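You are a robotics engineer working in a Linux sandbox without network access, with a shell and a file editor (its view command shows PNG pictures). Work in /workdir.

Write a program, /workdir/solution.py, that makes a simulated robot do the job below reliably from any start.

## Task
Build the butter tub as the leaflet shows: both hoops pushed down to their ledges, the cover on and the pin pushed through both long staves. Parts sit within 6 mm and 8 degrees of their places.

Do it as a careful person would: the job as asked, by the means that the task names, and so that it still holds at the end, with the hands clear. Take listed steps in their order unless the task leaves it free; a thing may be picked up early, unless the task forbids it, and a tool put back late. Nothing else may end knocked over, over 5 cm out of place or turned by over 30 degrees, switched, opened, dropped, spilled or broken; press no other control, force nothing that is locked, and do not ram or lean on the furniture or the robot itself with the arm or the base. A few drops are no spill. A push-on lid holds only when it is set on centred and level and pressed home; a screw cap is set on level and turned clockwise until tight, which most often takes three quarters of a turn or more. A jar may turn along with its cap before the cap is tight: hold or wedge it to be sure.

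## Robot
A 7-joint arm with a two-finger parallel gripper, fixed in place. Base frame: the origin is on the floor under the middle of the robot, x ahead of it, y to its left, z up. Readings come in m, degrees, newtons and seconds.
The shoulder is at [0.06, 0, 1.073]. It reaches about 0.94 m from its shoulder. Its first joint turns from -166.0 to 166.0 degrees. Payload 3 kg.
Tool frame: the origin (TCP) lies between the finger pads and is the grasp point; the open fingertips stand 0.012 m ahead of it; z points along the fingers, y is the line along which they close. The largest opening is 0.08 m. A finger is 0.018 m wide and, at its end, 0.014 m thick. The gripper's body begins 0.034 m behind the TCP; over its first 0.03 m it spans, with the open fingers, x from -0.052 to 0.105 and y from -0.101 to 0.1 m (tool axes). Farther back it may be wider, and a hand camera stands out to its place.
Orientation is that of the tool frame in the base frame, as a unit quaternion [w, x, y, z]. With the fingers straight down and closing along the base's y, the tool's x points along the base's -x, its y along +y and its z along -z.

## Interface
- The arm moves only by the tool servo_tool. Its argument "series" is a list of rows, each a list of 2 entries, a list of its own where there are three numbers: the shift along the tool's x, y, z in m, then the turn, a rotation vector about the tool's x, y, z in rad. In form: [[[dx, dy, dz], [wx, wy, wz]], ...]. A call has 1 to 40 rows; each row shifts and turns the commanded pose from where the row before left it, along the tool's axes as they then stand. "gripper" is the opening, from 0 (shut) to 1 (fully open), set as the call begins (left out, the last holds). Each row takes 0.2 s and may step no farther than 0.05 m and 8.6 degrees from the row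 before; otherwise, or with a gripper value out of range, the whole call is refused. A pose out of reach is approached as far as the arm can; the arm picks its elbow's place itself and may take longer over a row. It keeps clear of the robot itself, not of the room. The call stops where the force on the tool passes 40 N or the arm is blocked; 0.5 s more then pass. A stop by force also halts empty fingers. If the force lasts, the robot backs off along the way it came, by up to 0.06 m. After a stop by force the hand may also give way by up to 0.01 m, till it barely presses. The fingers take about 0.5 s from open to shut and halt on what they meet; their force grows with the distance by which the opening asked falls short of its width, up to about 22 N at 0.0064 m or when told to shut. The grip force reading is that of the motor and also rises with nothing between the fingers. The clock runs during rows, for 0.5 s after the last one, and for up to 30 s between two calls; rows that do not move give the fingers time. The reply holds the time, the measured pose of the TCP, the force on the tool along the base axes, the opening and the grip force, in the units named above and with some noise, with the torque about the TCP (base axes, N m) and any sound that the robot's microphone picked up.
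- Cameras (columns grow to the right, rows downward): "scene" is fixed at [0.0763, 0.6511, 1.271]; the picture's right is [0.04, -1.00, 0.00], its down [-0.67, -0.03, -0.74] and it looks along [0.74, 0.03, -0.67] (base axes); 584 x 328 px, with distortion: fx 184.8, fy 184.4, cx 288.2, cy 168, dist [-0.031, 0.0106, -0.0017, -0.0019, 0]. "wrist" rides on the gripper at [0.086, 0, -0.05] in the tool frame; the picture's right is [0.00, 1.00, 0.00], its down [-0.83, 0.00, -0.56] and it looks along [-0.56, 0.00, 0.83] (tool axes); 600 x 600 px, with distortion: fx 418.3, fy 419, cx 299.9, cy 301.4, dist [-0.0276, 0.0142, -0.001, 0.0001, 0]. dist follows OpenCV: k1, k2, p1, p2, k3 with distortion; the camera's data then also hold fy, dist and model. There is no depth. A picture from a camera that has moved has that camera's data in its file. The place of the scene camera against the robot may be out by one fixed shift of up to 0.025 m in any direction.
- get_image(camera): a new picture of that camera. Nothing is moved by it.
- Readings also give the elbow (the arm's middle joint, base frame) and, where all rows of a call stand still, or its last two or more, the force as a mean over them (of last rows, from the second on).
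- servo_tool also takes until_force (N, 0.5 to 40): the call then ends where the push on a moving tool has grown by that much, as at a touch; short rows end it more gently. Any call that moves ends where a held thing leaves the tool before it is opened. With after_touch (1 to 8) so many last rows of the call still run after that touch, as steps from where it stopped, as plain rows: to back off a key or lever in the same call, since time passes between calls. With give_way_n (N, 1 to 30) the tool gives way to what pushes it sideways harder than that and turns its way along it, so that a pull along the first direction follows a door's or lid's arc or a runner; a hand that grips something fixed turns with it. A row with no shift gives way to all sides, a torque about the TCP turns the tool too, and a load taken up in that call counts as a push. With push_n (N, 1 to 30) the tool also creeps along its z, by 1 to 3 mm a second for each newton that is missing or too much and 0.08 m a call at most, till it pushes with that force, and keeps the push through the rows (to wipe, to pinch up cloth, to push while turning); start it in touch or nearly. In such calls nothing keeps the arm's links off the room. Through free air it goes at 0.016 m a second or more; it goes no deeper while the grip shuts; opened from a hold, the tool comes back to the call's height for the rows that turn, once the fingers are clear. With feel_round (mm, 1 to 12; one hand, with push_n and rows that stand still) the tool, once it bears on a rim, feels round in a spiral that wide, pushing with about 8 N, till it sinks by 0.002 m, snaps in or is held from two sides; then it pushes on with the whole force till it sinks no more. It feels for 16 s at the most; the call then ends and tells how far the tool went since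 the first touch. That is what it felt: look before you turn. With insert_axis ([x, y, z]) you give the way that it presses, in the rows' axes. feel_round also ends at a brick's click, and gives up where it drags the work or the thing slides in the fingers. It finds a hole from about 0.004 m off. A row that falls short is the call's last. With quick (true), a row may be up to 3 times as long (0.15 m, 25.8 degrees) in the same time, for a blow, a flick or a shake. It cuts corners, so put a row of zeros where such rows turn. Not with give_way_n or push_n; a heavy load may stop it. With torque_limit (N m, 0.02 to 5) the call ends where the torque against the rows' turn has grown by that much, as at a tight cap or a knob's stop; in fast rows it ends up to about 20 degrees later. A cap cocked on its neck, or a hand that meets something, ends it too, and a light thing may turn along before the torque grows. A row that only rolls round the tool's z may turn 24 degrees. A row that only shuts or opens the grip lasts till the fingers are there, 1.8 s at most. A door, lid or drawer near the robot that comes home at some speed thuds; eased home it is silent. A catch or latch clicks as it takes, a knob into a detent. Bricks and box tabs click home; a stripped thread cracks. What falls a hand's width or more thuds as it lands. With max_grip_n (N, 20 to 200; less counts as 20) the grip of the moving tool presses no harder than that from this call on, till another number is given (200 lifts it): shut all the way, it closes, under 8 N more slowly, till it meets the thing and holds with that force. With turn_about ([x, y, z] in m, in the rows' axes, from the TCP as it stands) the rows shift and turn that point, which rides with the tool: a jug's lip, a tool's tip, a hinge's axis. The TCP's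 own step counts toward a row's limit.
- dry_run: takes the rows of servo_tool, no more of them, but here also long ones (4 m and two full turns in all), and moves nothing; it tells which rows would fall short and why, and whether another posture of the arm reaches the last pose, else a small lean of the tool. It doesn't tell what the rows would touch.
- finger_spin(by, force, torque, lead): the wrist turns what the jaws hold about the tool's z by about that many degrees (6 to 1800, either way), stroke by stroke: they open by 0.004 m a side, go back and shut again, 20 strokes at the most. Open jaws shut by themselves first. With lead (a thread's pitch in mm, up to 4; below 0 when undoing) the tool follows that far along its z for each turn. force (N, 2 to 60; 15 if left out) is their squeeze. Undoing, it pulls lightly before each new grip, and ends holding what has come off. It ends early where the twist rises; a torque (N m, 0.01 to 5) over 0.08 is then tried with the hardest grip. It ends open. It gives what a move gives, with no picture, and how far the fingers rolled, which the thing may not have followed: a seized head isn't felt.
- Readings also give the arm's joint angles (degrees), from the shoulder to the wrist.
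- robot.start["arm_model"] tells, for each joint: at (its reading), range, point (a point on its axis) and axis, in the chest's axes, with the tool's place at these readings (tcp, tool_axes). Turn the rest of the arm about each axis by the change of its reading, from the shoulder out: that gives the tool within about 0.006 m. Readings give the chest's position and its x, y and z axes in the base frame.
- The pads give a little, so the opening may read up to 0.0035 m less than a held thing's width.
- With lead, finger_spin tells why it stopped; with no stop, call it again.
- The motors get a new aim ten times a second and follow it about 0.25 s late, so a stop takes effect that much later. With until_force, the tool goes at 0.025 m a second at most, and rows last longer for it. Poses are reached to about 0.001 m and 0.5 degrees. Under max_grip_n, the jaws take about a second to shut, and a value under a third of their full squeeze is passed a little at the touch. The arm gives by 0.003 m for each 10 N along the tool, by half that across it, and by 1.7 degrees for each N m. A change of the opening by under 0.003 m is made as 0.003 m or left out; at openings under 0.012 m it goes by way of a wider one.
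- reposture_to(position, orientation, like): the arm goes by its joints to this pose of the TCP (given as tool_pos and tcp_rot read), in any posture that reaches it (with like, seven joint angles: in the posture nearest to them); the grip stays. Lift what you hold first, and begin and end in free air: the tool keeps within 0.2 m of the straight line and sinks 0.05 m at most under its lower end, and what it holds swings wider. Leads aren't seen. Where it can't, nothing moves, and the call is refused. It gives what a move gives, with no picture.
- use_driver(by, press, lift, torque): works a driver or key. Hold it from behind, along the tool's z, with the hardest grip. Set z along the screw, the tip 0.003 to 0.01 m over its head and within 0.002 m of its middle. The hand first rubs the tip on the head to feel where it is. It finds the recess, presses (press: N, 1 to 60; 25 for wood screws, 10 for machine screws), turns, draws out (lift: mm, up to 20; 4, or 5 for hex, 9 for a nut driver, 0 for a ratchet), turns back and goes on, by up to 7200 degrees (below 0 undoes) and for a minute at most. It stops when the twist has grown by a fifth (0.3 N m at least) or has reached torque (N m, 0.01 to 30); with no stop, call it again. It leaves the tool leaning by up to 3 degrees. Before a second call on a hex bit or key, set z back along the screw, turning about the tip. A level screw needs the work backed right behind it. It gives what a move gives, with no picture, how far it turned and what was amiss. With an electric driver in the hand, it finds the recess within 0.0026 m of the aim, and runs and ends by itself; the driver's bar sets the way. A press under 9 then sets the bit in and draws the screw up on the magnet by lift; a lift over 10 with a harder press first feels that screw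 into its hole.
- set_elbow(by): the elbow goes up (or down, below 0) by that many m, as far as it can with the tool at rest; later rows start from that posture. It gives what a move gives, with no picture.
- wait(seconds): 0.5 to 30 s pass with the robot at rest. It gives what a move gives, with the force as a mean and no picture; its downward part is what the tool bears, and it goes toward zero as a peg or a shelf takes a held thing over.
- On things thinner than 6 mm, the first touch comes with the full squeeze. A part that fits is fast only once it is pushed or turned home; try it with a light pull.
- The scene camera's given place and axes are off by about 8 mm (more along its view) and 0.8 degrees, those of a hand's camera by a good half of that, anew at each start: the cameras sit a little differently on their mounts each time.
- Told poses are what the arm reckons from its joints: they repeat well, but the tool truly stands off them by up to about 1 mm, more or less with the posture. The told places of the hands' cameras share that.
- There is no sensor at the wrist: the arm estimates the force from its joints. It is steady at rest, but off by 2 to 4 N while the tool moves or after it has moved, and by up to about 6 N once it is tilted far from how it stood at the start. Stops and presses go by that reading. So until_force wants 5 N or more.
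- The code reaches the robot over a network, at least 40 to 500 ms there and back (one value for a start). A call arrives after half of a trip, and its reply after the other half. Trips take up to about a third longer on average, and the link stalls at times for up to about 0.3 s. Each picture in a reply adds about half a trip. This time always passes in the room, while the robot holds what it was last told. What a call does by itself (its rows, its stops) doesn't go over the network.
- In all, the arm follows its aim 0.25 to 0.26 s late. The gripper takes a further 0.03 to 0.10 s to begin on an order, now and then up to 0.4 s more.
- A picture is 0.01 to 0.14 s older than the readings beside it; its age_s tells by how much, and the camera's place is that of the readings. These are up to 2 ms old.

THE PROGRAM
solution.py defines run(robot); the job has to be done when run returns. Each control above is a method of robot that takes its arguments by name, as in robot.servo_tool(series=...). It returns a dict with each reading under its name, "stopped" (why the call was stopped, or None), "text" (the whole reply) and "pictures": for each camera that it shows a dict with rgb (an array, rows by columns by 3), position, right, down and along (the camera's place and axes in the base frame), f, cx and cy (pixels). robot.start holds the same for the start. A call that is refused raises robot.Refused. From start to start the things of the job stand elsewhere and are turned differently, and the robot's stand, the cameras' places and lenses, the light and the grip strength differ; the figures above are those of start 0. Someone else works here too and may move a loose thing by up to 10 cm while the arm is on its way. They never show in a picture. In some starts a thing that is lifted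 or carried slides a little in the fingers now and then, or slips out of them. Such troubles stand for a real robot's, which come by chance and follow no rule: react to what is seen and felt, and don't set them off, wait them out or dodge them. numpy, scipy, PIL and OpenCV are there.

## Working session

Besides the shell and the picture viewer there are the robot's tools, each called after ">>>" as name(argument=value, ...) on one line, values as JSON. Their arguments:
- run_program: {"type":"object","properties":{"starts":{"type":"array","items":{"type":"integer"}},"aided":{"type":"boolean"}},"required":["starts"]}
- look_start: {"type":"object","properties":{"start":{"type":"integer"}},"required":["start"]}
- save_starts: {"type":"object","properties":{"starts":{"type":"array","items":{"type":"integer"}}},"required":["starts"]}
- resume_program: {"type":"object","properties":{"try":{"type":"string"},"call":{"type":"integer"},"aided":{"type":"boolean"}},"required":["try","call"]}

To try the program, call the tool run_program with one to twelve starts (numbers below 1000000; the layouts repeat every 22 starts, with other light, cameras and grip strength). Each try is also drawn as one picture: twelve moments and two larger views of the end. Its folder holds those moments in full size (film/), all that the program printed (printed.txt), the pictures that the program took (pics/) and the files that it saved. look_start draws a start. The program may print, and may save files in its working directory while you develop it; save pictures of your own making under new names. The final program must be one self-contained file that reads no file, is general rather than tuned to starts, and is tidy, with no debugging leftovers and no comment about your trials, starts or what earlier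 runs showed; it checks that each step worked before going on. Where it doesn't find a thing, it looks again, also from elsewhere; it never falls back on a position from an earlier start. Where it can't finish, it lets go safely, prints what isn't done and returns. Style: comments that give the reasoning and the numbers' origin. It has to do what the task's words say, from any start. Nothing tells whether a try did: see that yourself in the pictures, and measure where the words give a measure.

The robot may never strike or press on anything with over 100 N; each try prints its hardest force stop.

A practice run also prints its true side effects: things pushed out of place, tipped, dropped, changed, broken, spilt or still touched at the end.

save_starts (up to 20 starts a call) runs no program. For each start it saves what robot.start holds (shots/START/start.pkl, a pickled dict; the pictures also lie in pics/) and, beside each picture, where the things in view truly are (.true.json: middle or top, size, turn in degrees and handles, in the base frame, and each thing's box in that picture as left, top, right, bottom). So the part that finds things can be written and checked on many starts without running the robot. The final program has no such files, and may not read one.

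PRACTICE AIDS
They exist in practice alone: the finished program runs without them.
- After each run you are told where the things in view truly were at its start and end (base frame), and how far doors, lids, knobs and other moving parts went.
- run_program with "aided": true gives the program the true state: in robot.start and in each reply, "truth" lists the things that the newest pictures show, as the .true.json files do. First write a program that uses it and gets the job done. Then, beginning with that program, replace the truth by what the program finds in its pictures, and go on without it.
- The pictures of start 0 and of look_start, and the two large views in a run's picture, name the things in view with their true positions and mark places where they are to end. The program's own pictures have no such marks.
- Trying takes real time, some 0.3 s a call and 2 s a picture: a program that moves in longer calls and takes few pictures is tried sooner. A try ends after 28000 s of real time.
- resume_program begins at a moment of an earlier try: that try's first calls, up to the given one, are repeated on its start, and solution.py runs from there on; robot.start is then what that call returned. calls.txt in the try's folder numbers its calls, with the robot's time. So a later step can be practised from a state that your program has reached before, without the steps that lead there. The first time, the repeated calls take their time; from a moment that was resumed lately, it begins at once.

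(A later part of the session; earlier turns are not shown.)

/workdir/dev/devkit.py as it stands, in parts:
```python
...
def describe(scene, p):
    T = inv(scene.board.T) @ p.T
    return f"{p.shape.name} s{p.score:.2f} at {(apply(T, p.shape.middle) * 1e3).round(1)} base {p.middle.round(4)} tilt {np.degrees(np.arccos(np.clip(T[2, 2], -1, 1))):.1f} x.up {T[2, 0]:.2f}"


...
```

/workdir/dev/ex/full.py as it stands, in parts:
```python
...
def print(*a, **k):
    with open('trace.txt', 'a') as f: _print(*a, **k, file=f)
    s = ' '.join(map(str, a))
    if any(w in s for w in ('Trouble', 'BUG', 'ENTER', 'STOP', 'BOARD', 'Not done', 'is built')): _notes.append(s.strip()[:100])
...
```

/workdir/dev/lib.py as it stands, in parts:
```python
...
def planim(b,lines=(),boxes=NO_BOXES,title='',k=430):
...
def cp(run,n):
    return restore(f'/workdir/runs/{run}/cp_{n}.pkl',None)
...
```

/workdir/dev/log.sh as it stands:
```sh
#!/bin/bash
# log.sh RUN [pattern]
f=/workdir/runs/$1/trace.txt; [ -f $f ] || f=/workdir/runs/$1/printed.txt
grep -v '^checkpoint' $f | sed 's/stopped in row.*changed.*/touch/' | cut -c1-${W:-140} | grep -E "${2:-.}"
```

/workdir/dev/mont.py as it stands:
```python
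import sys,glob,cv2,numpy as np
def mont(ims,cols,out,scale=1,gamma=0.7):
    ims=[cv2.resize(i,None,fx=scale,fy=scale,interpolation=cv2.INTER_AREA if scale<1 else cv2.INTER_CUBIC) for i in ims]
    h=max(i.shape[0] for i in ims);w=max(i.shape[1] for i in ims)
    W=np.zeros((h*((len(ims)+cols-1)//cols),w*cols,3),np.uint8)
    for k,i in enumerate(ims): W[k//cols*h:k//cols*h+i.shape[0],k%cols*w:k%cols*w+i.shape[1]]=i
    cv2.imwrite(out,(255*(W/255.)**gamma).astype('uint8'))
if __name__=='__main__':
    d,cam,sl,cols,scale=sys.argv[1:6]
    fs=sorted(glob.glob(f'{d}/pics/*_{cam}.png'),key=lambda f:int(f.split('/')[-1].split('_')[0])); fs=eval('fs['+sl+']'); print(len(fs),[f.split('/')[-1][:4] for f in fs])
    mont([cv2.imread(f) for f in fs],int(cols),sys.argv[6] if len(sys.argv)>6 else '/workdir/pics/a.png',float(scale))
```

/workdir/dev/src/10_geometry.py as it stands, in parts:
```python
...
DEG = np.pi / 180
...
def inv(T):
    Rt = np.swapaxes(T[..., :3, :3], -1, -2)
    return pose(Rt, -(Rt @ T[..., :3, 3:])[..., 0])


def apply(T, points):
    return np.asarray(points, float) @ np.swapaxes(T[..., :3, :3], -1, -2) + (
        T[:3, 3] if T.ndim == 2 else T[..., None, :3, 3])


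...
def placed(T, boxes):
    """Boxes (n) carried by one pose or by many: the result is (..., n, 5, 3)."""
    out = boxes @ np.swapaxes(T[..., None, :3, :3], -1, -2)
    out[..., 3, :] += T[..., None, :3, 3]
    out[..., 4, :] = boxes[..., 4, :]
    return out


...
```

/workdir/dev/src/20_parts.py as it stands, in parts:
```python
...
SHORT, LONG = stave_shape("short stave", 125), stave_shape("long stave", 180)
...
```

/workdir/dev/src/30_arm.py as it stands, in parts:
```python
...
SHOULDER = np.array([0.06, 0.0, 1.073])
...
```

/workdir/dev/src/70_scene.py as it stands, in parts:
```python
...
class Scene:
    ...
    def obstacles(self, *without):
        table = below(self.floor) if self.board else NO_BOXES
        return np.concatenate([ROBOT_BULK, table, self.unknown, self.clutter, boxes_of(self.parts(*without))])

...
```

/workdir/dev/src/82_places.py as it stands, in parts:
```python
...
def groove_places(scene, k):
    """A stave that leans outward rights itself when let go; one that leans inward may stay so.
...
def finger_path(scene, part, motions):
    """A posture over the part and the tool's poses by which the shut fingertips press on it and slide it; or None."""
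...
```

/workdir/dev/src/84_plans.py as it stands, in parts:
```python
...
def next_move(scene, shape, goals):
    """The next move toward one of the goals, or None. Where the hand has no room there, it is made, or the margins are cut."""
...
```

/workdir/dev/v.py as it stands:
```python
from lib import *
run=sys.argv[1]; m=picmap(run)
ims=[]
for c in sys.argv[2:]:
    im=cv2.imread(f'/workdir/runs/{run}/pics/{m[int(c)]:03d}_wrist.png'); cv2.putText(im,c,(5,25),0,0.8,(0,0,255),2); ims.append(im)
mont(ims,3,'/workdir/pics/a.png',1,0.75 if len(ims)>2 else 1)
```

```bash
cd /workdir/dev; cat src/50_finding.py
```

```text
# ------------------------------------------------------------------ finding the parts


def level_grid(middle, half, cell, z):
    ticks = np.arange(-half, half, cell)
    x, y = np.meshgrid(ticks + middle[0], ticks + middle[1])
    return np.dstack([x, y, np.full_like(x, z)]).astype(np.float32)


def peaks(image, count, apart_cells=9):
    """The highest local maxima as (row, column) pairs."""
    rows, columns = np.nonzero(image >= cv2.dilate(image, np.ones((apart_cells, apart_cells))))
    order = np.argsort(-image[rows, columns])[:count]
    return list(zip(rows[order], columns[order]))


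def spot_tub(view):
    """The best match in one picture of the bottom's pale floor within its dark groove, at any distance."""
    ticks = np.arange(-18, 19) * 4.0
    r, a = np.hypot(ticks, ticks[:, None]), np.arctan2(ticks[:, None], ticks)
    sector = np.floor(a / (np.pi / 3)) % 6
    light = np.log(view.brightness + 5)
    found = []
    for depth in 0.2 * 1.06 ** np.arange(23):
        ahead = view.eye + depth * view.T[:3, 2] / max(-view.T[2, 2], 0.5)
        grid = level_grid(ahead, 1.1 * depth, 4 * MM, view.eye[2] - depth)
        flat = view.sample(view.pixels(grid), light)
        steps = []
        for k in range(6):
            floor, groove = (sector == k) & (r < 50) & (r > 30), (sector == k) & (r > 57) & (r < 65)
            steps.append(cv2.filter2D(flat, -1, floor / floor.sum() - groove / groove.sum()))
        # The weakest sector is left out: a stave may hide it.
        contrast = np.sort(steps, 0)[1:4].mean(0) * view.shows(grid)
        found += [(contrast[cell], grid[cell]) for cell in peaks(contrast, 2)]
    found.sort(key=lambda f: -f[0])
    floors = [rate(fit(Part(FLOOR, pose(rot(2, yaw), place - 26 * MM * UP)), [view], reaches=(10, 8, 5, 3, 2),
                       stiffness=LEVEL / 25), [view]) for _, place in found[:5] for yaw in (0, 12 * DEG, 24 * DEG)]
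    best = max(floors, key=lambda floor: floor.gain)
    tub = fit(Part(BOTTOM, best.T), [view], reaches=(2, 2), stiffness=LEVEL / 25)
    tub.score = best.score
    return tub


def nearest_turn(T, like, period):
    """A symmetric part's pose, turned about its z by whole periods to lie nearest to another."""
    angle = heading(T[:3, :3].T @ like[:3, 0])
    return T @ pose(rot(2, np.round(angle / period) * period))


def lay(shape, top, views, middle, half, heights, yaws, count, without=NO_BOXES, cell=2.5 * MM):
    """Likely poses of a level part: its edges at the height top are correlated with the pictures' edges."""
    on_top = (np.abs(shape.points[:, 2] - top) < MM) & (np.abs(shape.along[:, 2]) < 0.1)
    found = []
    for z in heights:
        grid = level_grid(middle, half, cell, z + top)
        field = np.zeros((2,) + grid.shape[:2], np.float32)
        looks = np.ones(grid.shape[:2], np.float32)
        for view in views:
            edges = view.broad_edges(without)
            for k in range(4):
                value, shown = view.evidence(grid, level_dir(k * np.pi / 4), edges)
                field[k % 2] += value if k < 2 else -value
            looks += shown
        field /= looks
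        for yaw in yaws:
            xy = np.round(shape.points[on_top] @ rot(2, yaw).T / cell).astype(int)[:, :2]
            reach = np.abs(xy).max()
            angle = 2 * (heading(shape.along[on_top]) + yaw)
            match = 0
            for plane, wave in zip(field, (np.cos(angle), np.sin(angle))):
                kernel = np.zeros((2 * reach + 1,) * 2, np.float32)
                np.add.at(kernel, (xy[:, 1] + reach, xy[:, 0] + reach), wave)
                match = match + cv2.filter2D(plane, -1, kernel, borderType=cv2.BORDER_CONSTANT)
            found += [(match[c], pose(rot(2, yaw), grid[c] - top * UP)) for c in peaks(match, count)]
    found.sort(key=lambda f: -f[0])
    parts = []
    for _, T in found:
        near = [p for p in parts if apart(T, p.T)[0] < 0.04]
        if len(parts) < count and len(near) < 3 and not any(close_to(T, p.T, 0.012, 20 * DEG) for p in near):
            parts.append(Part(shape, T))
    return parts


def showing(views, point, most=10):
    """The views that have the point in the picture, the nearest first."""
    return sorted((v for v in views if v.shows(point)), key=lambda v: norm(v.eye - point))[:most]


def space_lines(views, floor, ceiling):
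    """Straight edges in space (n, 2, 3): segments paired across two views and borne out by the others."""
    f = np.linspace(0.08, 0.92, 7)[:, None]
    rays = [view.rays(view.segments) for view in views]
    planes = [unit(np.cross(r[:, 0], r[:, 1])) for r in rays]
    lines, merits = [np.zeros((0, 2, 3))], [np.zeros(0)]
    for a, view in enumerate(views):
        others = sorted((b for b, v in enumerate(views) if norm(v.eye - view.eye) > 0.03),
                        key=lambda b: norm(views[b].eye - view.eye))[:7]
        source, ends = [np.zeros(0, int)], [np.zeros((0, 2, 3))]
        for b in others[:5]:
            slant = rays[a] @ planes[b].T
            depth = planes[b] @ (views[b].eye - view.eye) / np.where(np.abs(slant) < 1e-9, 1e-9, slant)
            z = view.eye[2] + depth * rays[a][..., 2:]
            i, j = np.nonzero(((z > floor) & (z < ceiling) & (depth > 0.08)).all(1)
                              & (np.abs(planes[a] @ planes[b].T) < np.cos(7 * DEG)))
            P = view.eye + depth[i, :, j, None] * rays[a][i]
            start, way = views[b].segments[j, 0], views[b].segments[j, 1] - views[b].segments[j, 0]
            s = dot(views[b].pixels(P) - start[:, None], way[:, None]) / dot(way, way)[:, None]
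            shared = np.minimum(s[:, 1], 1) - np.maximum(s[:, 0], 0)
            keep = shared > 0.4 * np.maximum(1, s[:, 1] - s[:, 0])
            source.append(i[keep])
            ends.append(P[keep])
        source, ends = np.concatenate(source), np.concatenate(ends)
        way = ends[:, 1:] - ends[:, :1]
        points = ends[:, :1] + f * way
        found = np.zeros(len(ends))
        looks = np.zeros(len(ends))
        for b in others:
            value, shown = views[b].evidence(points, way)
            found += np.clip(value, 0, 1).mean(1) ** 2
            looks += shown.mean(1)
        # One of the views is the pair's own, so it proves nothing.
        merit = (found - 0.8) / np.maximum(looks - 1, min(2, len(views) - 2))
        order = np.argsort(-merit)
        best = order[np.unique(source[order], return_index=True)[1]]
        best = best[merit[best] > 0.3]
        lines.append(ends[best])
        merits.append(merit[best])
    return merged(np.concatenate(lines), np.concatenate(merits))


def merged(lines, merits):
    """Drop lines that lie along a better one; gives the rest, and how many stand behind each."""
    length = norm(lines[:, 1] - lines[:, 0], axis=1)
    left, kept, votes = np.ones(len(lines), bool), [], []
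    for k in np.argsort(-merits * np.sqrt(length)):
        if left[k]:
            offset = lines - lines[k].mean(0)
            s = offset @ unit(lines[k, 1] - lines[k, 0])
            same = left & ((dot(offset, offset) - s * s < (2.5 * MM) ** 2) & (np.abs(s) < length[k] / 2 + 0.012)).all(1)
            left &= ~same
            kept.append(k)
            votes.append(same.sum())
    return lines[kept], np.array(votes, int)


def rough_scores(shape, poses, fields):
    """A quick score for many poses: the mean evidence at a few of the edge points that face the cameras."""
    i = shape.sparse
    normals, offsets = shape.normals[i], dot(shape.normals[i], shape.points[i, None])
    out = []
    for T in np.array_split(poses.astype(np.float32), len(poses) // 1500 + 1):
        turn = np.swapaxes(T[:, :3, :3], 1, 2)
        points, along = np.float32(shape.points[i]) @ turn + T[:, None, :3, 3], np.float32(shape.along[i]) @ turn
        found = total = 0
        for view, field in fields:
            eye = dot(turn, (view.eye - T[:, :3, 3])[:, None])
            facing = (eye @ normals[:, 0].T > offsets[:, 0]) | (eye @ normals[:, 1].T > offsets[:, 1])
            value, shown = view.evidence(points, along, field)
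            found += np.minimum(value, 1) * facing
            total += facing * (0.25 + 0.75 * shown)
        # A guess that merely runs along one strong line must not pass for a part: its weakest region counts double.
        shares = found @ shape.regions / (total @ shape.regions + 1)
        out.append(0.6 * shares.mean(1) + 0.4 * shares.min(1))
    return np.concatenate(out)


def poses_along(shape, line, floor):
    """Poses that lay one of the shape's straight edges along a line in space, in all turns about it."""
    length = norm(line[1] - line[0])
    along = unit(line[1] - line[0])
    frame = pose(axes(along, UP if abs(along[2]) < 0.9 else (1, 0, 0)), line.mean(0))
    poses = [np.zeros((0, 4, 4))]
    for start, end, turns in shape.anchors:
        spare = norm(end - start) - length
        if -8 * MM < spare < max(1.2 * length, 0.015):
            rolls = frame @ pose(rot(2, np.arange(turns) * 2 * np.pi / turns))
            for sign in (1, -1):
                for slide in (0,) if spare < 7 * MM else (-spare / 2, spare / 2):
                    own = pose(axes(sign * (end - start), (1, 0.01, 0)), (start + end) / 2 + slide * unit(end - start))
                    poses.append(rolls @ inv(own))
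    poses = np.concatenate(poses)
    low = apply(poses, shape.points[shape.sparse])[..., 2].min(1) - floor
    return poses[(low > -7 * MM) & (low < 0.05)]


def climb(shape, poses, merit, sizes=(2.5, 2.5, 1.5, 1.5, 1)):
    """Improve rough poses by small steps (sizes, in mm) along and about each of their own axes."""
    scores = merit(poses)
    for size in sizes:
        steps = np.concatenate([np.eye(6), -np.eye(6)]) * size * MM * [1, 1, 1, 18, 18, 50]
        moves = np.array([nudged(np.eye(4), shape.middle, step) for step in steps])
        trial = merit((poses[:, None] @ moves).reshape(-1, 4, 4)).reshape(-1, 12)
        # Try all the helpful steps at once as well.
        ahead, back = trial[:, :6], trial[:, 6:]
        helps = np.sign(ahead - back) * (np.maximum(ahead, back) > scores[:, None])
        R = from_rotvec(helps @ steps[:6, 3:])
        joint = poses @ pose(R, shape.middle - R @ shape.middle + helps @ steps[:6, :3])
        options = np.concatenate([poses[:, None] @ moves, joint[:, None], poses[:, None]], 1)
        trial = np.c_[trial, merit(joint), scores]
        poses, scores = options[np.arange(len(poses)), trial.argmax(1)], trial.max(1)
    return poses, scores


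def upright_edges(fields, grid, count=25):
    """Places on a level grid above which the pictures show an upright edge.

    A standing stave is seen end on from above, so its sides seldom give long segments.
    """
    found = looks = 0
    for height in np.linspace(0.03, 0.12, 6):
        for view, field in fields.items():
            value, shown = view.evidence(grid + np.float32(height * UP), UP, field)
            found, looks = found + np.minimum(value, 1), looks + shown
    return [grid[cell] for cell in peaks(np.float32(found / (looks + 12)), count, 7)]


def poses_standing(shape, foot, heights):
    """Poses of a stave that stands with one of its sides at this place."""
    turns = pose(rot(2, np.arange(36) * 10 * DEG))
    return np.concatenate([pose(p=(*foot[:2], z)) @ turns @ pose(p=(-4 * MM, side * 0.019, 0))
                           for z in heights for side in (-1, 1)])


def rough_guesses(shape, seeds, fields):
    """Parts with rough scores, from the best few poses of each seed (an array of poses)."""
    groups = {}
    for poses in filter(len, seeds):
        near = showing(fields, apply(poses, shape.middle[None])[:, 0].mean(0), 7)
        if len(near) > 1:
            scores = rough_scores(shape, poses, [(view, fields[view]) for view in near[:5]])
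            groups.setdefault(frozenset(near), []).append(poses[np.argsort(-scores)[:4]])
    guesses = []
    for near, poses in groups.items():
        merit = partial(rough_scores, shape, fields=[(view, fields[view]) for view in near])
        guesses += [Part(shape, T, score) for T, score in zip(*climb(shape, np.concatenate(poses), merit))]
    return guesses


HALF_TURNS = (np.eye(3), rot(0, np.pi), rot(2, np.pi), rot(1, np.pi))


def turned_staves(shape, middle):
    """The four ways in which a stave may fill the same slab; middle is the pose of the slab's middle."""
    return [Part(shape, middle @ pose(R) @ pose(p=(-4.5 * MM, 0, -shape.height / 2))) for R in HALF_TURNS]


def slab(stave):
    return stave.T @ pose(p=(4.5 * MM, 0, stave.shape.height / 2))


def best_turn(stave, views, cover):
    """Fit all four ways of lying. The best one comes back, with its lead over the next as a share."""
    rivals = [rate(fit(p, views, cover, (4, 3, 2, 2)), views, cover) for p in turned_staves(stave.shape, slab(stave))]
    rivals.sort(key=lambda p: -p.gain)
    rivals[0].lead = (rivals[0].gain - rivals[1].gain) / max(rivals[0].gain, 100)
    return rivals[0]


def clash(part, others, depth=2.5 * MM):
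    """Whether the part would reach into one of the others."""
    fixed = solid(others)
    return len(fixed) > 0 and gaps(placed(part.T, part.shape.core), fixed).min() < -depth


def find_board(tub, views):
    """The board lies under the tub, square with one of the floor's ten flats, unless the tub was moved."""
    turns = np.arange(10) * 36 * DEG
    for guess in (lambda: [Part(BOARD, tub.T @ pose(rot(2, turn))) for turn in turns],
                  lambda: lay(BOARD, RACK_HEIGHT * MM, views, tub.middle, 0.5, [tub.T[2, 3]], np.arange(180) * 2 * DEG, 12)):
        boards = [rate(fit(board, views, reaches=(5, 4, 3, 2, 2), stiffness=LEVEL), views) for board in guess()]
        board = max(boards, key=lambda b: b.gain)
        if board.score > 0.35:
            return board
    return None


def slid_poses(part, views, reach, turn, count=8):
    """Likely poses of a part that may have been slid and turned by up to so much."""
    shifts = level_grid((0, 0), reach, reach / 40, 0)
    fields = [(view, view.broad_edges(), seen(part, view)[::4]) for view in views]
    found = []
    for T in part.T @ pose(rot(2, np.unique(np.linspace(-turn, turn, 17)))):
        merit = sum(view.evidence(shifts[:, :, None] + np.float32(apply(T, part.shape.points[i])),
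                                  part.shape.along[i] @ T[:3, :3].T, field)[0].sum(2) for view, field, i in fields)
        found += [(merit[cell], shifted(T, shifts[cell])) for cell in peaks(np.float32(merit), 2)]
    return [T for _, T in sorted(found, key=lambda f: -f[0])[:count]]


def unexplained(lines, parts, within=3 * MM):
    """Which lines do not run along or within one of the parts."""
    if not len(lines) or not parts:
        return np.ones(len(lines), bool)
    points = lines[:, :1] + np.linspace(0.1, 0.9, 5)[:, None] * (lines[:, 1:] - lines[:, :1])
    return (point_gaps(points.reshape(-1, 3), boxes_of(parts)).min(1).reshape(-1, 5) > within).mean(1) > 0.3


def find_staves(lines, views, known, floor, grid, wanted):
    """Up to so many staves that the known parts leave unexplained; those found first may hide the later ones."""
    staves = []
    lines = lines[(norm(lines[:, 1] - lines[:, 0], axis=1) > 0.022) & (lines[..., 2].max(1) > floor + 3 * MM)]
    tried = []
    for attempt in range(4):
        lines = lines[unexplained(lines, known + staves, 2.5 * MM)]
        taken = grown(boxes_of(small(known + staves)), 1.5 * MM)
        fields = {view: view.broad_edges(taken) for view in views}
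        feet = upright_edges(fields, grid) if attempt else []
        guesses = []
        for shape in (SHORT, LONG):
            seeds = [poses_along(shape, line, floor) for line in lines]
            seeds += [poses_standing(shape, foot, (floor, floor + BOARD_THICKNESS)) for foot in feet]
            guesses += rough_guesses(shape, seeds, fields)
        count, misses = len(staves), 0
        for guess in sorted(guesses, key=lambda g: -g.score):
            if guess.score < 0.15 or misses >= (25 if attempt else 3) or len(staves) >= wanted:
                break
            if clash(guess, known + staves) or any(same_slab(guess, p, 6 * MM, 15 * DEG) for p in tried):
                continue
            start, stave = Part(guess.shape, guess.T), settle(guess, views, known + staves)
            if stave:
                staves.append(stave)
            else:
                misses += 1
                tried += [start] * (attempt > 0)
        if len(staves) >= wanted or (attempt and len(staves) == count):
            break
    return staves


def busy_share(stave, views, cover):
    """The share of the stave's broad faces on which the views show edges; a true stave's faces are plain."""
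    y, z = np.meshgrid((-9, -3, 3, 9), [h for h in np.r_[14:46:6, 63:90:6, 106:146:6] if h * MM < stave.shape.height - 0.01])
    busy = []
    for view in views:
        facing = unit(apply(inv(stave.T), view.eye) - stave.shape.middle)[0]
        if abs(facing) > 0.55:
            x = (facing > 0) * np.where(z < 53, 14, np.where(z < 96, 11, 8))
            points = apply(stave.T, np.c_[x.ravel(), y.ravel(), z.ravel()] * MM)
            u = view.pixels(points[view.shows(points) & ~hidden(view.eye, points, cover)])
            busy += list(view.lookup(view.edges, u)[:, 3])
    return np.mean(busy) if len(busy) >= 20 else 0.0


def find_leaflet(lines, board):
    """The leaflet's stand as a part with one box: its page is the sloping plane that holds the most line length."""
    floor = board.T[2, 3] - BOARD_THICKNESS
    lines = lines[(apply(inv(board.T), lines.mean(1))[:, 1] > 0.12) & (lines[..., 2].mean(1) > floor + 0.015)]
    length = norm(lines[:, 1] - lines[:, 0], axis=1)
    best, most = None, 0.5
    for yaw in np.arange(-40, 41, 1.0) * DEG:
        for slope in np.arange(14, 47, 2.0) * DEG:
            R = board.T[:3, :3] @ rot(2, yaw) @ rot(0, -slope)
            depth = lines @ R[:, 1]
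            on = np.abs(depth[:, 0] - depth[:, 1]) < 4 * MM
            near = np.abs(depth[on, 0] - depth[on, :1]) < 3 * MM
            if on.any() and (near @ length[on]).max() > most:
                most = (near @ length[on]).max()
                best = R, lines[on][near[(near @ length[on]).argmax()]].reshape(-1, 3) @ R
    if best is None:
        return None
    R, on = best
    # An A3 page, 420 by 297 mm: what has not been seen of its width may lie on either side.
    left, right = on[:, 0].min() / MM, on[:, 0].max() / MM
    depth = np.median(on[:, 1])
    foot = (floor - R[2, 1] * depth) / R[2, 2] / MM
    page = box((min(left, right - 420) - 8, max(right, left + 420) + 8), (depth / MM - 5, depth / MM + 150), (foot - 20, foot + 310))
    return Part(Shape("leaflet", [outline(rectangle((0, 10), (0, 10)), 0)], [page], [page]), pose(R))


def settle(guess, views, others):
    """The stave that a guess comes to, of whichever kind and way of lying fits best; None if the fit is poor."""
    near = showing(views, guess.middle, 7)
    if len(near) < 2:
        return None
    cover = near_boxes(guess, near, solid(others))
    if rate(fit(guess, near, cover, (4, 3, 2)), near, cover).score < 0.35:
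        return None
    stave = best_turn(guess, near, cover)
    # The other kind shares one end with it.
    kind = LONG if stave.shape is SHORT else SHORT
    for end in (0, stave.shape.height - kind.height):
        other = rate(fit(Part(kind, stave.T @ pose(p=(0, 0, end))), near, cover, (3, 2)), near, cover)
        if other.gain > 0.6 * stave.gain:
            stave = max(stave, best_turn(other, near, cover), key=lambda p: p.gain)
    sure = stave.score > 0.48 and stave.lead > 0.1 and busy_share(stave, near, cover) < 2 * stave.score - 0.78
    return stave if sure and not clash(stave, others, 1.5 * MM) else None


def same_slab(a, b, distance, angle):
    A, B = slab(a), slab(b)
    return (a.shape is b.shape and norm(A[:3, 3] - B[:3, 3]) < distance
            and np.abs(dot(A[:3, :3].T, B[:3, :3].T)).min() > np.cos(angle))


def solid(parts):
    """The boxes within the parts: what lies behind them is hidden for certain."""
    return np.concatenate([NO_BOXES] + [placed(p.T, p.shape.core) for p in parts])


def small(parts):
    """The parts whose images may be blanked out in a search: all but the board and the leaflet, which lie behind others."""
    return [p for p in parts if p.shape.size < 0.15]


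def best_of(guesses, views, others, reaches=(7, 5, 3, 2, 2)):
    """Fit the guesses; the best one that is well borne out and takes no other part's room, or None."""
    found = []
    for guess in guesses:
        near = showing(views, guess.middle, 6)
        if len(near) > 1 and not clash(guess, others, 6 * MM):
            cover = near_boxes(guess, near, solid(others))
            if rate(fit(guess, near, cover, reaches), near, cover).score > 0.4 and not clash(guess, others):
                found.append(guess)
    return max(found, key=lambda p: p.score, default=None)


def find_flat(shape, views, others, middle, half, floor):
    """A hoop or the cover, lying on the table, on the board, or across the board's edge."""
    yaws = np.arange(18) * 10 * DEG if shape is COVER else [0]
    taken = grown(boxes_of(small(others)), 1.5 * MM)
    guesses = lay(shape, 17 * MM, views, middle, half, floor + np.array([1, 10, 18]) * MM, yaws, 9, taken)
    found = best_of([Part(shape, guess.T) for guess in guesses], views, others)
    # Across the board's edge, or tipped onto its rim, the part leans by up to 12 degrees. One rim may
    # also be taken for the other, so the likeliest places are tried at more heights and leans.
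    tips = [nudged(np.eye(4), shape.middle, np.r_[0, 0, 0, 9 * DEG * level_dir(k * np.pi / 3)]) for k in range(6)]
    for guess in ([found] if found else []) + guesses[:4]:
        if found and found.score > 0.6:
            break
        level = pose(axes(UP, guess.T[:3, 0]), np.r_[guess.middle[:2], floor + BOARD_THICKNESS])
        trials = [shifted(level, z * MM * UP) for z in (-10, -4, 0, 6)] + [shifted(level, -2 * MM * UP) @ tip for tip in tips]
        found = max(filter(None, [found, best_of([Part(shape, T) for T in trials], views, others)]),
                    key=lambda p: p.score, default=None)
    return found


def dull_rods(views, middle, half, z, without, cell=2.5 * MM):
    """Poses of a level pin at this height along the dullest narrow strips, with the head at either end."""
    grid = level_grid(middle, half, cell, z)
    found = looks = 0
    for view in views:
        pixels = view.pixels(grid)
        shown = view.lookup(view.uncovered(view.free.copy(), without), pixels) * np.float32(norm(view.eye - grid, axis=2) ** -3)
        found, looks = found + view.sample(pixels, view.dullness) * shown, looks + shown
    flat = np.where(looks > 0, found / np.maximum(looks, 1e-6), np.nan).astype(np.float32)
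    best, yaws = np.zeros(flat.shape, np.float32), np.zeros(flat.shape)
    for yaw in np.arange(60) * 3 * DEG:
        step = np.round(level_dir(yaw + np.pi / 2)[1::-1] * 0.012 / cell).astype(int)
        ridge = np.minimum(flat - np.roll(flat, step, (0, 1)), flat - np.roll(flat, -step, (0, 1)))
        xy = np.round(np.linspace(-0.08, 0.08, 64)[:, None] * level_dir(yaw)[:2] / cell).astype(int)
        kernel = np.zeros((2 * np.abs(xy).max() + 1,) * 2, np.float32)
        np.add.at(kernel, tuple((xy[:, ::-1] + np.abs(xy).max()).T), 1)
        match = cv2.filter2D(np.tanh(np.nan_to_num(ridge) / 0.5), -1, kernel, borderType=cv2.BORDER_CONSTANT)
        best, yaws = np.maximum(best, match), np.where(match > best, yaw, yaws)
    return [pose(axes(side * level_dir(yaws[cell]), -UP), grid[cell]) @ pose(p=-PIN.middle)
            for cell in peaks(best, 8, 21) for side in (-1, 1)]


def settle_pin(T, views, cover):
    """The pin that a guess comes to; the guess is also tried slid along its length and tipped."""
    merit = partial(pin_scores, views=views, cover=cover)
    poses = pose(axes(T[:3, 2], (1e-3, 0, -1)), T[:3, 3]) @ np.array([
        nudged(np.eye(4), PIN.middle, np.array([0, 0, slide * MM, 0, tip * DEG, 0]))
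        for slide in range(-36, 37, 4) for tip in (0, -7, 7, -16, 16)])
    poses, scores = climb(PIN, poses[np.argsort(-merit(poses))[:2]], merit, (3, 3, 2, 2, 1, 1))
    return rate(fit(Part(PIN, poses[scores.argmax()]), views, cover, (3, 2, 2)), views, cover)


def find_pins(views, others, middle, half, floor):
    """What may be the pin, on the table, on the board, on its rests or leaning on something; the likeliest first."""
    pins = []
    for z in (7, 17, 27, 40):
        for T in dull_rods(views, middle, half, floor + z * MM, boxes_of(small(others))):
            guess = Part(PIN, T)
            near = showing(views, guess.middle, 6)
            if len(near) > 1:
                pins.append(settle_pin(T, near, near_boxes(guess, near, solid(others))))
    return sorted((p for p in pins if p.score > 0.36 and p.middle[2] > floor and not clash(p, others)), key=lambda p: -p.score)
```

```bash
cd /workdir/dev; W=200 ./log.sh 041_start7 | sed -n '/^\[4[0-9][0-9] .*MOVE/,$p' | cut -c1-190 | head -90; grep -n "" /workdir/runs/041_start7/calls.txt | sed -n 725,750p | cut -c1-150
```

```text
[413 t603 c70] MOVE short stave (-375,-135,62) up [ 0. -0.  1.] -> 2 (22,60,68) c0.5
   update short stave True s0.73 2 [ 1.4 -0.5  0.1] [-0.  -0.   0.6]
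  take w8 at [  4.   0. 111.] way [ 0.  0. -1.] down -1.00 
   glance [-0.1  0.   0.1]
   held s0.76   [431 t626 c70] in hand gap 7.5 True [-0.8 -0.  -0.5] [-0.1  0.  -0.3]
   held s0.77   [436 t634 c71] in hand gap 7.5 True [1.1 0.2 0.3] [ 0.1 -0.1 -0. ]
   tub True s0.69 [-0.1  0.   0. ] [ 0. -0.  0.]
   feel short 4.2 F [-0.1 -3.2  1.1] touch
   tub True s0.56 [ 0.2 -0.   0. ] [ 0.   0.  -0.1]
   tub True s0.69 [-0.  0. -0.] [0. 0. 0.]
  TUB doubt [] 0:0.76(-0.7,1.0) 1:0.75(-0.9,-0.2) 2:0.88(-1.4,-0.2) 4:0.75(-1.2,0.3) 5:0.74(-1.0,-0.2)
[448 t654 c73] MOVE short stave (-200,-30,28) up [ 0.93 -0.08  0.35] -> None (-155,-135,63) c2.1
   update short stave True s0.82 2 [ 0.4  1.8 -0.7] [ 0.  -0.3  0.5]
  take w42 at [17.  0. 43.] way [-0.87  0.   -0.5 ] down -0.98 
   glance [0.  0.1 0. ]
   held s0.73   [468 t681 c74] in hand gap 41.1 True [ 0.6 -1.3 -0.2] [-0.4 -0.2  0.4]
   held s0.77   [474 t692 c74] in hand gap 41.1 True [ 0.4  1.1 -0.8] [ 0.2 -0.3 -0.2]
   feel short 1.3 F [ 1.5 -0.7 -1.4] touch
[477 t700 c75] MOVE short stave (-155,-135,63) up [ 0. -0.  1.] -> 3 (-17,60,68) c0.5
   update short stave True s0.70 2 [-1.1 -0.1 -0. ] [-0.1  0.5  0.8]
  take w8 at [  4.   0. 111.] way [ 0.  0. -1.] down -1.00 
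   glance [ 0.8 -0.6  0.5]
   held s0.77   [498 t731 c76] in hand gap 7.5 True [ 0.7 -0.4 -0.7] [0.  0.  0.3]
   held s0.80   [504 t743 c76] in hand gap 7.5 True [ 1.  -0.8 -0.6] [ 0.3 -0.1 -0. ]
   tub True s0.71 [0.1 0.1 0. ] [-0.   0.  -0.1]
   feel short 3.5 F [-1.2 -0.9 -0.4] touch
   tub True s0.62 [-0.   0.1  0. ] [0. 0. 0.]
   tub True s0.66 [-0.  0.  0.] [0. 0. 0.]
  TUB doubt [] 0:0.76(-0.8,0.9) 1:0.61(-0.9,-0.1) 2:0.64(-1.5,-0.7) 3:0.80(-1.1,0.0) 4:0.71(-1.2,-0.1) 5:0.73(-1.1,-0.2)
[516 t765 c78] MOVE short stave (-339,-85,21) up [0.81 0.58 0.09] -> slide 0 (-119,-77,7) cinf
   update short stave False s0.60 2 [0. 0. 0.] [ 0. -0.  0.]
   update short stave True s0.76 4 [-0.2  0.9 -1.1] [0.1 0.1 0. ]
   update short stave True s0.82 6 [ 3.5 -0.2 -1.4] [-0.8 -3.9 -0.8]
   update short stave True s0.73 6 [-7.3 -5.7 -4.5] [-0.8  3.4 34.1]
[546 t801 c80] SEARCH 7 missing {} strays 0 UNSEEN [] UNTRUE []
[546 t801 c80] Trouble: the short stave was not where it had been seen
[546 t801 c82] MOVE short stave (-334,-82,16) up [0.99 0.02 0.15] -> slide -10 (-114,-82,7) cinf
   BOARD moved [ 1.4 -0.5  0. ] [-0.  0.  0.]
   update short stave True s0.70 2 [-0.3  0.6  1.4] [ 0.  -0.  -0.7]
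   glance [-0.2  0.2  0. ]
   feel short 7.3 F [-1.1 -1.1  1.2] touch
   update short stave True s0.81 2 [0.  2.  4.5] [ 1.5  0.  -0.2]
[571 t853 c83] MOVE short stave (-120,-80,7) up [1. 0. 0.] -> None (-210,-135,63) c3.3
   update short stave True s0.81 2 [-0. -0.  0.] [-0.  0. -0.]
  take w42 at [23.  0. 52.] way [-0.69  0.   -0.72] down -0.70 shallow
   glance [-0.1  0.   0. ]
   held s0.78   [582 t868 c83] in hand gap 40.6 True [0.6 0.6 0. ] [ 0.1 -0.1 -0.3]
   held s0.78   [588 t876 c84] in hand gap 40.6 True [-0.1 -0.3 -0.5] [ 0.  -0.5 -0.3]
   feel short 1.5 F [ 0.3 -2.9  0.4] None
[591 t884 c84] MOVE short stave (-211,-135,63) up [-0. -0.  1.] -> 6 (-52,-37,68) c1.7
   update short stave True s0.68 2 [ 0.4  0.2 -0.1] [ 0.1 -0.3  1.1]
  take w8 at [  4.   4. 121.] way [ 0.   -0.1  -0.99] down -0.99 
   glance [ 0.1 -0.1  0.1]
   held s0.72   [610 t912 c85] in hand gap 7.3 True [-0.6 -0.3 -1.1] [-0.4  0.1 -1.1]
   held s0.72   [615 t923 c86] in hand gap 7.3 True [ 0.  -1.7  1.1] [0.2 0.2 0.3]
   held s0.72   [618 t925 c86] in hand gap 7.3 True [ 0.3  0.1 -0.1] [ 0.2 -0.  -0. ]
   tub True s0.72 [-0.3 -0.1  0. ] [ 0.  0. -0.]
   feel short 4.7 F [-1.  -0.2  1.1] touch
   tub True s0.63 [0.2 0.1 0. ] [0. 0. 0.]
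   tub True s0.68 [-0.  0.  0.] [ 0.  0. -0.]
  TUB doubt [] 0:0.78(-0.7,0.9) 1:0.66(-1.0,-0.5) 2:0.69(-1.5,-0.7) 3:0.83(-1.2,0.2) 4:0.75(-1.2,-0.2) 5:0.80(-1.1,-0.1) 6:0.72(-1.2,-0.1)
[630 t946 c87] MOVE short stave (-416,-81,7) up [-1.   -0.09 -0.  ] -> None (-265,-135,63) c2.2
   update short stave False s0.82 2 [0. 0. 0.] [0. 0. 0.]
   update short stave True s0.67 4 [0.1 0.2 0.1] [-0.1 -0.1  0.1]
   update short stave True s0.72 6 [ 0.2 -1.   1. ] [ 0.1  0.1 -0.4]
   update short stave False s0.82 6 [0. 0. 0.] [0. 0. 0.]
[663 t987 c90] SEARCH 7 missing {} strays 0 UNSEEN [] UNTRUE []
[663 t987 c90] Trouble: the short stave was not where it had been seen
[663 t987 c91] MOVE short stave (-417,-63,6) up [-0.99 -0.06 -0.13] -> None (-210,-135,63) c3.1
   update short stave True s0.82 2 [-0.7  0.4  0.1] [-0.   0.1  0.1]
  take w38 at [  1.  -0. 108.] way [ 1.    0.07 -0.  ] down -0.99 
   glance [-0.   0.2 -0.3]
   held s0.85   [682 t1015 c91] in hand gap 36.9 True [-0.6  0.6 -0.3] [0.6 0.1 0.5]
   held s0.81   [688 t1024 c91] in hand gap 36.9 True [-0.1  0.8 -0.1] [-0.2 -0.  -0.2]
   feel short 1.7 F [ 2.4  0.1 -3. ] None
[691 t1032 c92] MOVE short stave (-210,-136,63) up [-0. -0.  1.] -> 9 (51,-40,68) c1.5
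   update short stave True s0.66 2 [ 0.4  0.1 -0.5] [ 0.  -0.1  0.3]
  take w8 at [  4.  -4. 121.] way [ 0.    0.1  -0.99] down -0.99 
   glance [ 0.  -0.   0.1]
   held s0.69   [708 t1054 c93] in hand gap 7.3 True [-1.  -0.7 -0.1] [-0.1  0.2  0.8]
   held s0.73   [711 t1058 c93] in hand gap 7.3 True [-0.3  0.1 -0.1] [0.1 0.1 0. ]
   tub True s0.69 [ 0.1 -0.1  0. ] [-0.  0.  0.]
   feel short 4.0 F [ 0.1 -0.3 -0.2] touch
   tub True s0.62 [-0.  -0.1  0. ] [ 0.  0. -0.]
   tub True s0.65 [-0.  0.  0.] [0. 0. 0.]
  TUB doubt [] 0:0.70(-0.7,0.9) 1:0.67(-1.0,0.2) 2:0.84(-1.5,-0.5) 3:0.70(-1.2,0.2) 4:0.55(-1.2,-0.3) 5:0.73(-1.2,-0.2) 6:0.73(-1.2,-0.2) 9:0.66(-1.0,-1.1)
[724 t1080 c96] MOVE short stave (-239,144,-3) up [ 1.    0.02 -0.  ] -> slide -38 (-225,179,-3) cinf
   update short stave True s0.74 2 [-0.1 -0.7 -0.1] [-0.2  0.   0.7]
   glance [0.1 0.  0.1]
   feel short 7.2 F [-2.1  0.6 -0.1] touch
725:725 1085.0 s servo_tool
726:726 1085.9 s servo_tool
727:727 1086.1 s get_image
728:728 1088.5 s servo_tool
729:729 1089.4 s servo_tool
730:730 1089.6 s get_image
731:731 1090.9 s servo_tool
732:732 1093.3 s reposture_to
733:733 1094.3 s servo_tool
734:734 1095.2 s servo_tool
735:735 1095.4 s get_image
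736:736 1098.7 s servo_tool
737:737 1099.6 s servo_tool
738:738 1102.7 s servo_tool
739:739 1104.0 s servo_tool
740:740 1105.7 s servo_tool
741:741 1106.6 s servo_tool
742:742 1106.8 s get_image
743:743 1110.2 s reposture_to
744:744 1111.0 s servo_tool
745:745 1111.2 s get_image
746:746 1115.8 s servo_tool
747:747 1117.3 s servo_tool
748:748 1118.2 s servo_tool
749:749 1118.3 s get_image
750:750 1120.1 s servo_tool
```

```bash
cd /workdir/dev; W=200 ./log.sh 041_start7 | sed -n '/^\[724 .*MOVE/,$p' | cut -c1-150 | grep -v SEARCH | head -40; sed -n 735,740p /workdir/runs/041_start7/calls.txt; cat > t4.py <<'E'
from lib import *
job=cp('041_start7',769); s=job.scene
for p in s.loose: print(describe(s,p))
print(apply(inv(s.board.T),SHOULDER))
goals=groove_places(s,7); mv=next_move(s,SHORT,goals); part=mv.part
q,path=finger_path(s,part,mv.motions)
print(inv(s.board.T)@part.T); print(inv(s.board.T)@mv.end)
print(inv(part.T)@path[0]); print(inv(s.board.T)@path[0]);print(inv(s.board.T)@path[-1]); print(q/DEG)
cv2.imwrite('/workdir/pics/b.png',planim(s.board,boxes=np.concatenate([s.obstacles(),placed(mv.end,SHORT.boxes)]),k=700))
E
python t4.py; python v.py 041_start7 727 730 735 742 745
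```

```text
[724 t1080 c96] MOVE short stave (-239,144,-3) up [ 1.    0.02 -0.  ] -> slide -38 (-225,179,-3) cinf
   update short stave True s0.74 2 [-0.1 -0.7 -0.1] [-0.2  0.   0.7]
   glance [0.1 0.  0.1]
   feel short 7.2 F [-2.1  0.6 -0.1] touch
   feel short 2.3 F [-2.7 -3.5  3.5] None
   update short stave False s0.74 2 [0. 0. 0.] [0. 0. 0.]
   update short stave False s0.74 6 [0. 0. 0.] [0. 0. 0.]
   update short stave True s0.75 3 [ 1.  -0.2  0. ] [-0.2 -0.9  1.4]
[769 t1140 c99] Trouble: the short stave was not where it had been seen
[769 t1140 c100] MOVE short stave (-234,165,-3) up [ 1.  0. -0.] -> slide -38 (-217,182,-3) cinf
   update short stave True s0.72 2 [ 0.1 -0.5 -0. ] [ 0.1  0.1 -0.4]
   glance [ 0.3  0.3 -0.5]
   feel short 7.5 F [-2.4 -1.2 -1.7] touch
   feel short 1.8 F [-3.8 -2.8  2.9] None
   update short stave False s0.72 2 [0. 0. 0.] [0. 0. 0.]
   update short stave True s0.74 3 [-0.4  0.   0.3] [0.  0.2 0.2]
   update short stave False s0.72 6 [0. 0. 0.] [0. 0. 0.]
[816 t1211 c104] Trouble: the short stave was not where it had been seen
[816 t1211 c105] MOVE short stave (-232,167,-3) up [ 1. -0. -0.] -> slide -38 (-215,183,-3) cinf
   update short stave True s0.68 2 [ 0.6 -0.5 -0.4] [-0.1 -0.2 -0.4]
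   glance [ 0.5  0.3 -0.6]
   feel short 7.1 F [-1.5 -1.5  1.2] touch
   feel short 2.0 F [-4.5 -2.6  1.2] None
   update short stave False s0.68 2 [0. 0. 0.] [0. 0. 0.]
   update short stave True s0.73 3 [-0.   0.2 -0.1] [0.  0.1 0. ]
   update short stave False s0.68 6 [0. 0. 0.] [0. 0. 0.]
[862 t1281 c109] Trouble: the short stave was not where it had been seen
[862 t1281 c110] MOVE short stave (-231,168,-4) up [ 1.   -0.01  0.  ] -> slide -38 (-214,185,-3) cinf
   update short stave True s0.64 2 [ 0.9 -0.4 -0.3] [-0.1 -0.3 -0.7]
   glance [ 0.3  0.2 -0.4]
   feel short 7.3 F [-1.7 -1.  -0.3] touch
   feel short 1.8 F [-1.6 -1.6  5.3] None
   update short stave False s0.64 2 [0. 0. 0.] [0. 0. 0.]
   update short stave True s0.75 3 [-0.  -0.2 -0.2] [-0.  -0.3 -0.1]
   update short stave False s0.64 6 [0. 0. 0.] [0. 0. 0.]
[910 t1353 c114] Trouble: the short stave was not where it had been seen
[910 t1353 c115] MOVE short stave (-230,169,-3) up [ 1.  0. -0.] -> slide -38 (-230,181,-3) cinf
   update short stave True s0.66 2 [ 0.4 -0.6 -0.5] [-0.1 -0.2 -0.1]
   glance [ 0.2  0.3 -0.3]
   feel short 7.0 F [-1.8 -1.3  1.6] touch
735 1095.4 s get_image
736 1098.7 s servo_tool
737 1099.6 s servo_tool
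738 1102.7 s servo_tool
739 1104.0 s servo_tool
740 1105.7 s servo_tool
light hoop s0.79 at [174.8  25.3   8.6] base [0.6652 0.3609 0.7379] tilt 0.1 x.up -0.00
dark hoop s0.76 at [ 419.  -141.7    8.9] base [0.7195 0.0701 0.7382] tilt 0.1 x.up 0.00
cover s0.75 at [360.9  59.5  15.4] base [0.8209 0.2534 0.7447] tilt 0.0 x.up -0.00
short stave s0.75 at [-259.1   77.6    6.3] base [0.3957 0.705  0.7358] tilt 93.3 x.up -0.99
pin s0.76 at [ 112.3 -143.     8.3] base [0.5019 0.2863 0.7377] tilt 88.0 x.up -1.00
short stave s0.72 at [-233.5  165.3   -3.2] base [0.4758 0.7488 0.7263] tilt 90.1 x.up 1.00
[ 0.0026 -0.658   0.3436]
[[-0.0017  0.3555 -0.9347 -0.1751]
 [ 0.0004  0.9347  0.3555  0.1431]
 [ 1.      0.0002 -0.0017 -0.0101]
 [ 0.      0.      0.      1.    ]]
[[ 0.      0.8556 -0.5177 -0.1842]
 [-0.      0.5177  0.8556  0.1288]
 [ 1.      0.     -0.     -0.01  ]
 [ 0.      0.      0.      1.    ]]
[[ 0.3098 -0.0012 -0.9508  0.0282]
 [ 0.6726  0.7071  0.2183  0.0034]
 [ 0.6721 -0.7071  0.2199  0.0334]
 [ 0.      0.      0.      1.    ]]
[[-0.3896  0.9123 -0.1263 -0.2051]
 [ 0.8677  0.4096  0.2818  0.1582]
 [ 0.3088  0.0002 -0.9511  0.0181]
 [ 0.      0.      0.      1.    ]]
[[ 0.2271  0.971   0.0741 -0.1986]
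 [ 0.9235 -0.2389  0.3     0.1592]
 [ 0.309   0.0003 -0.9511  0.0181]
 [ 0.      0.      0.      1.    ]]
[  56.0963   72.2839    5.2334   49.8107   -1.9111   40.3556 -190.945 ]
```

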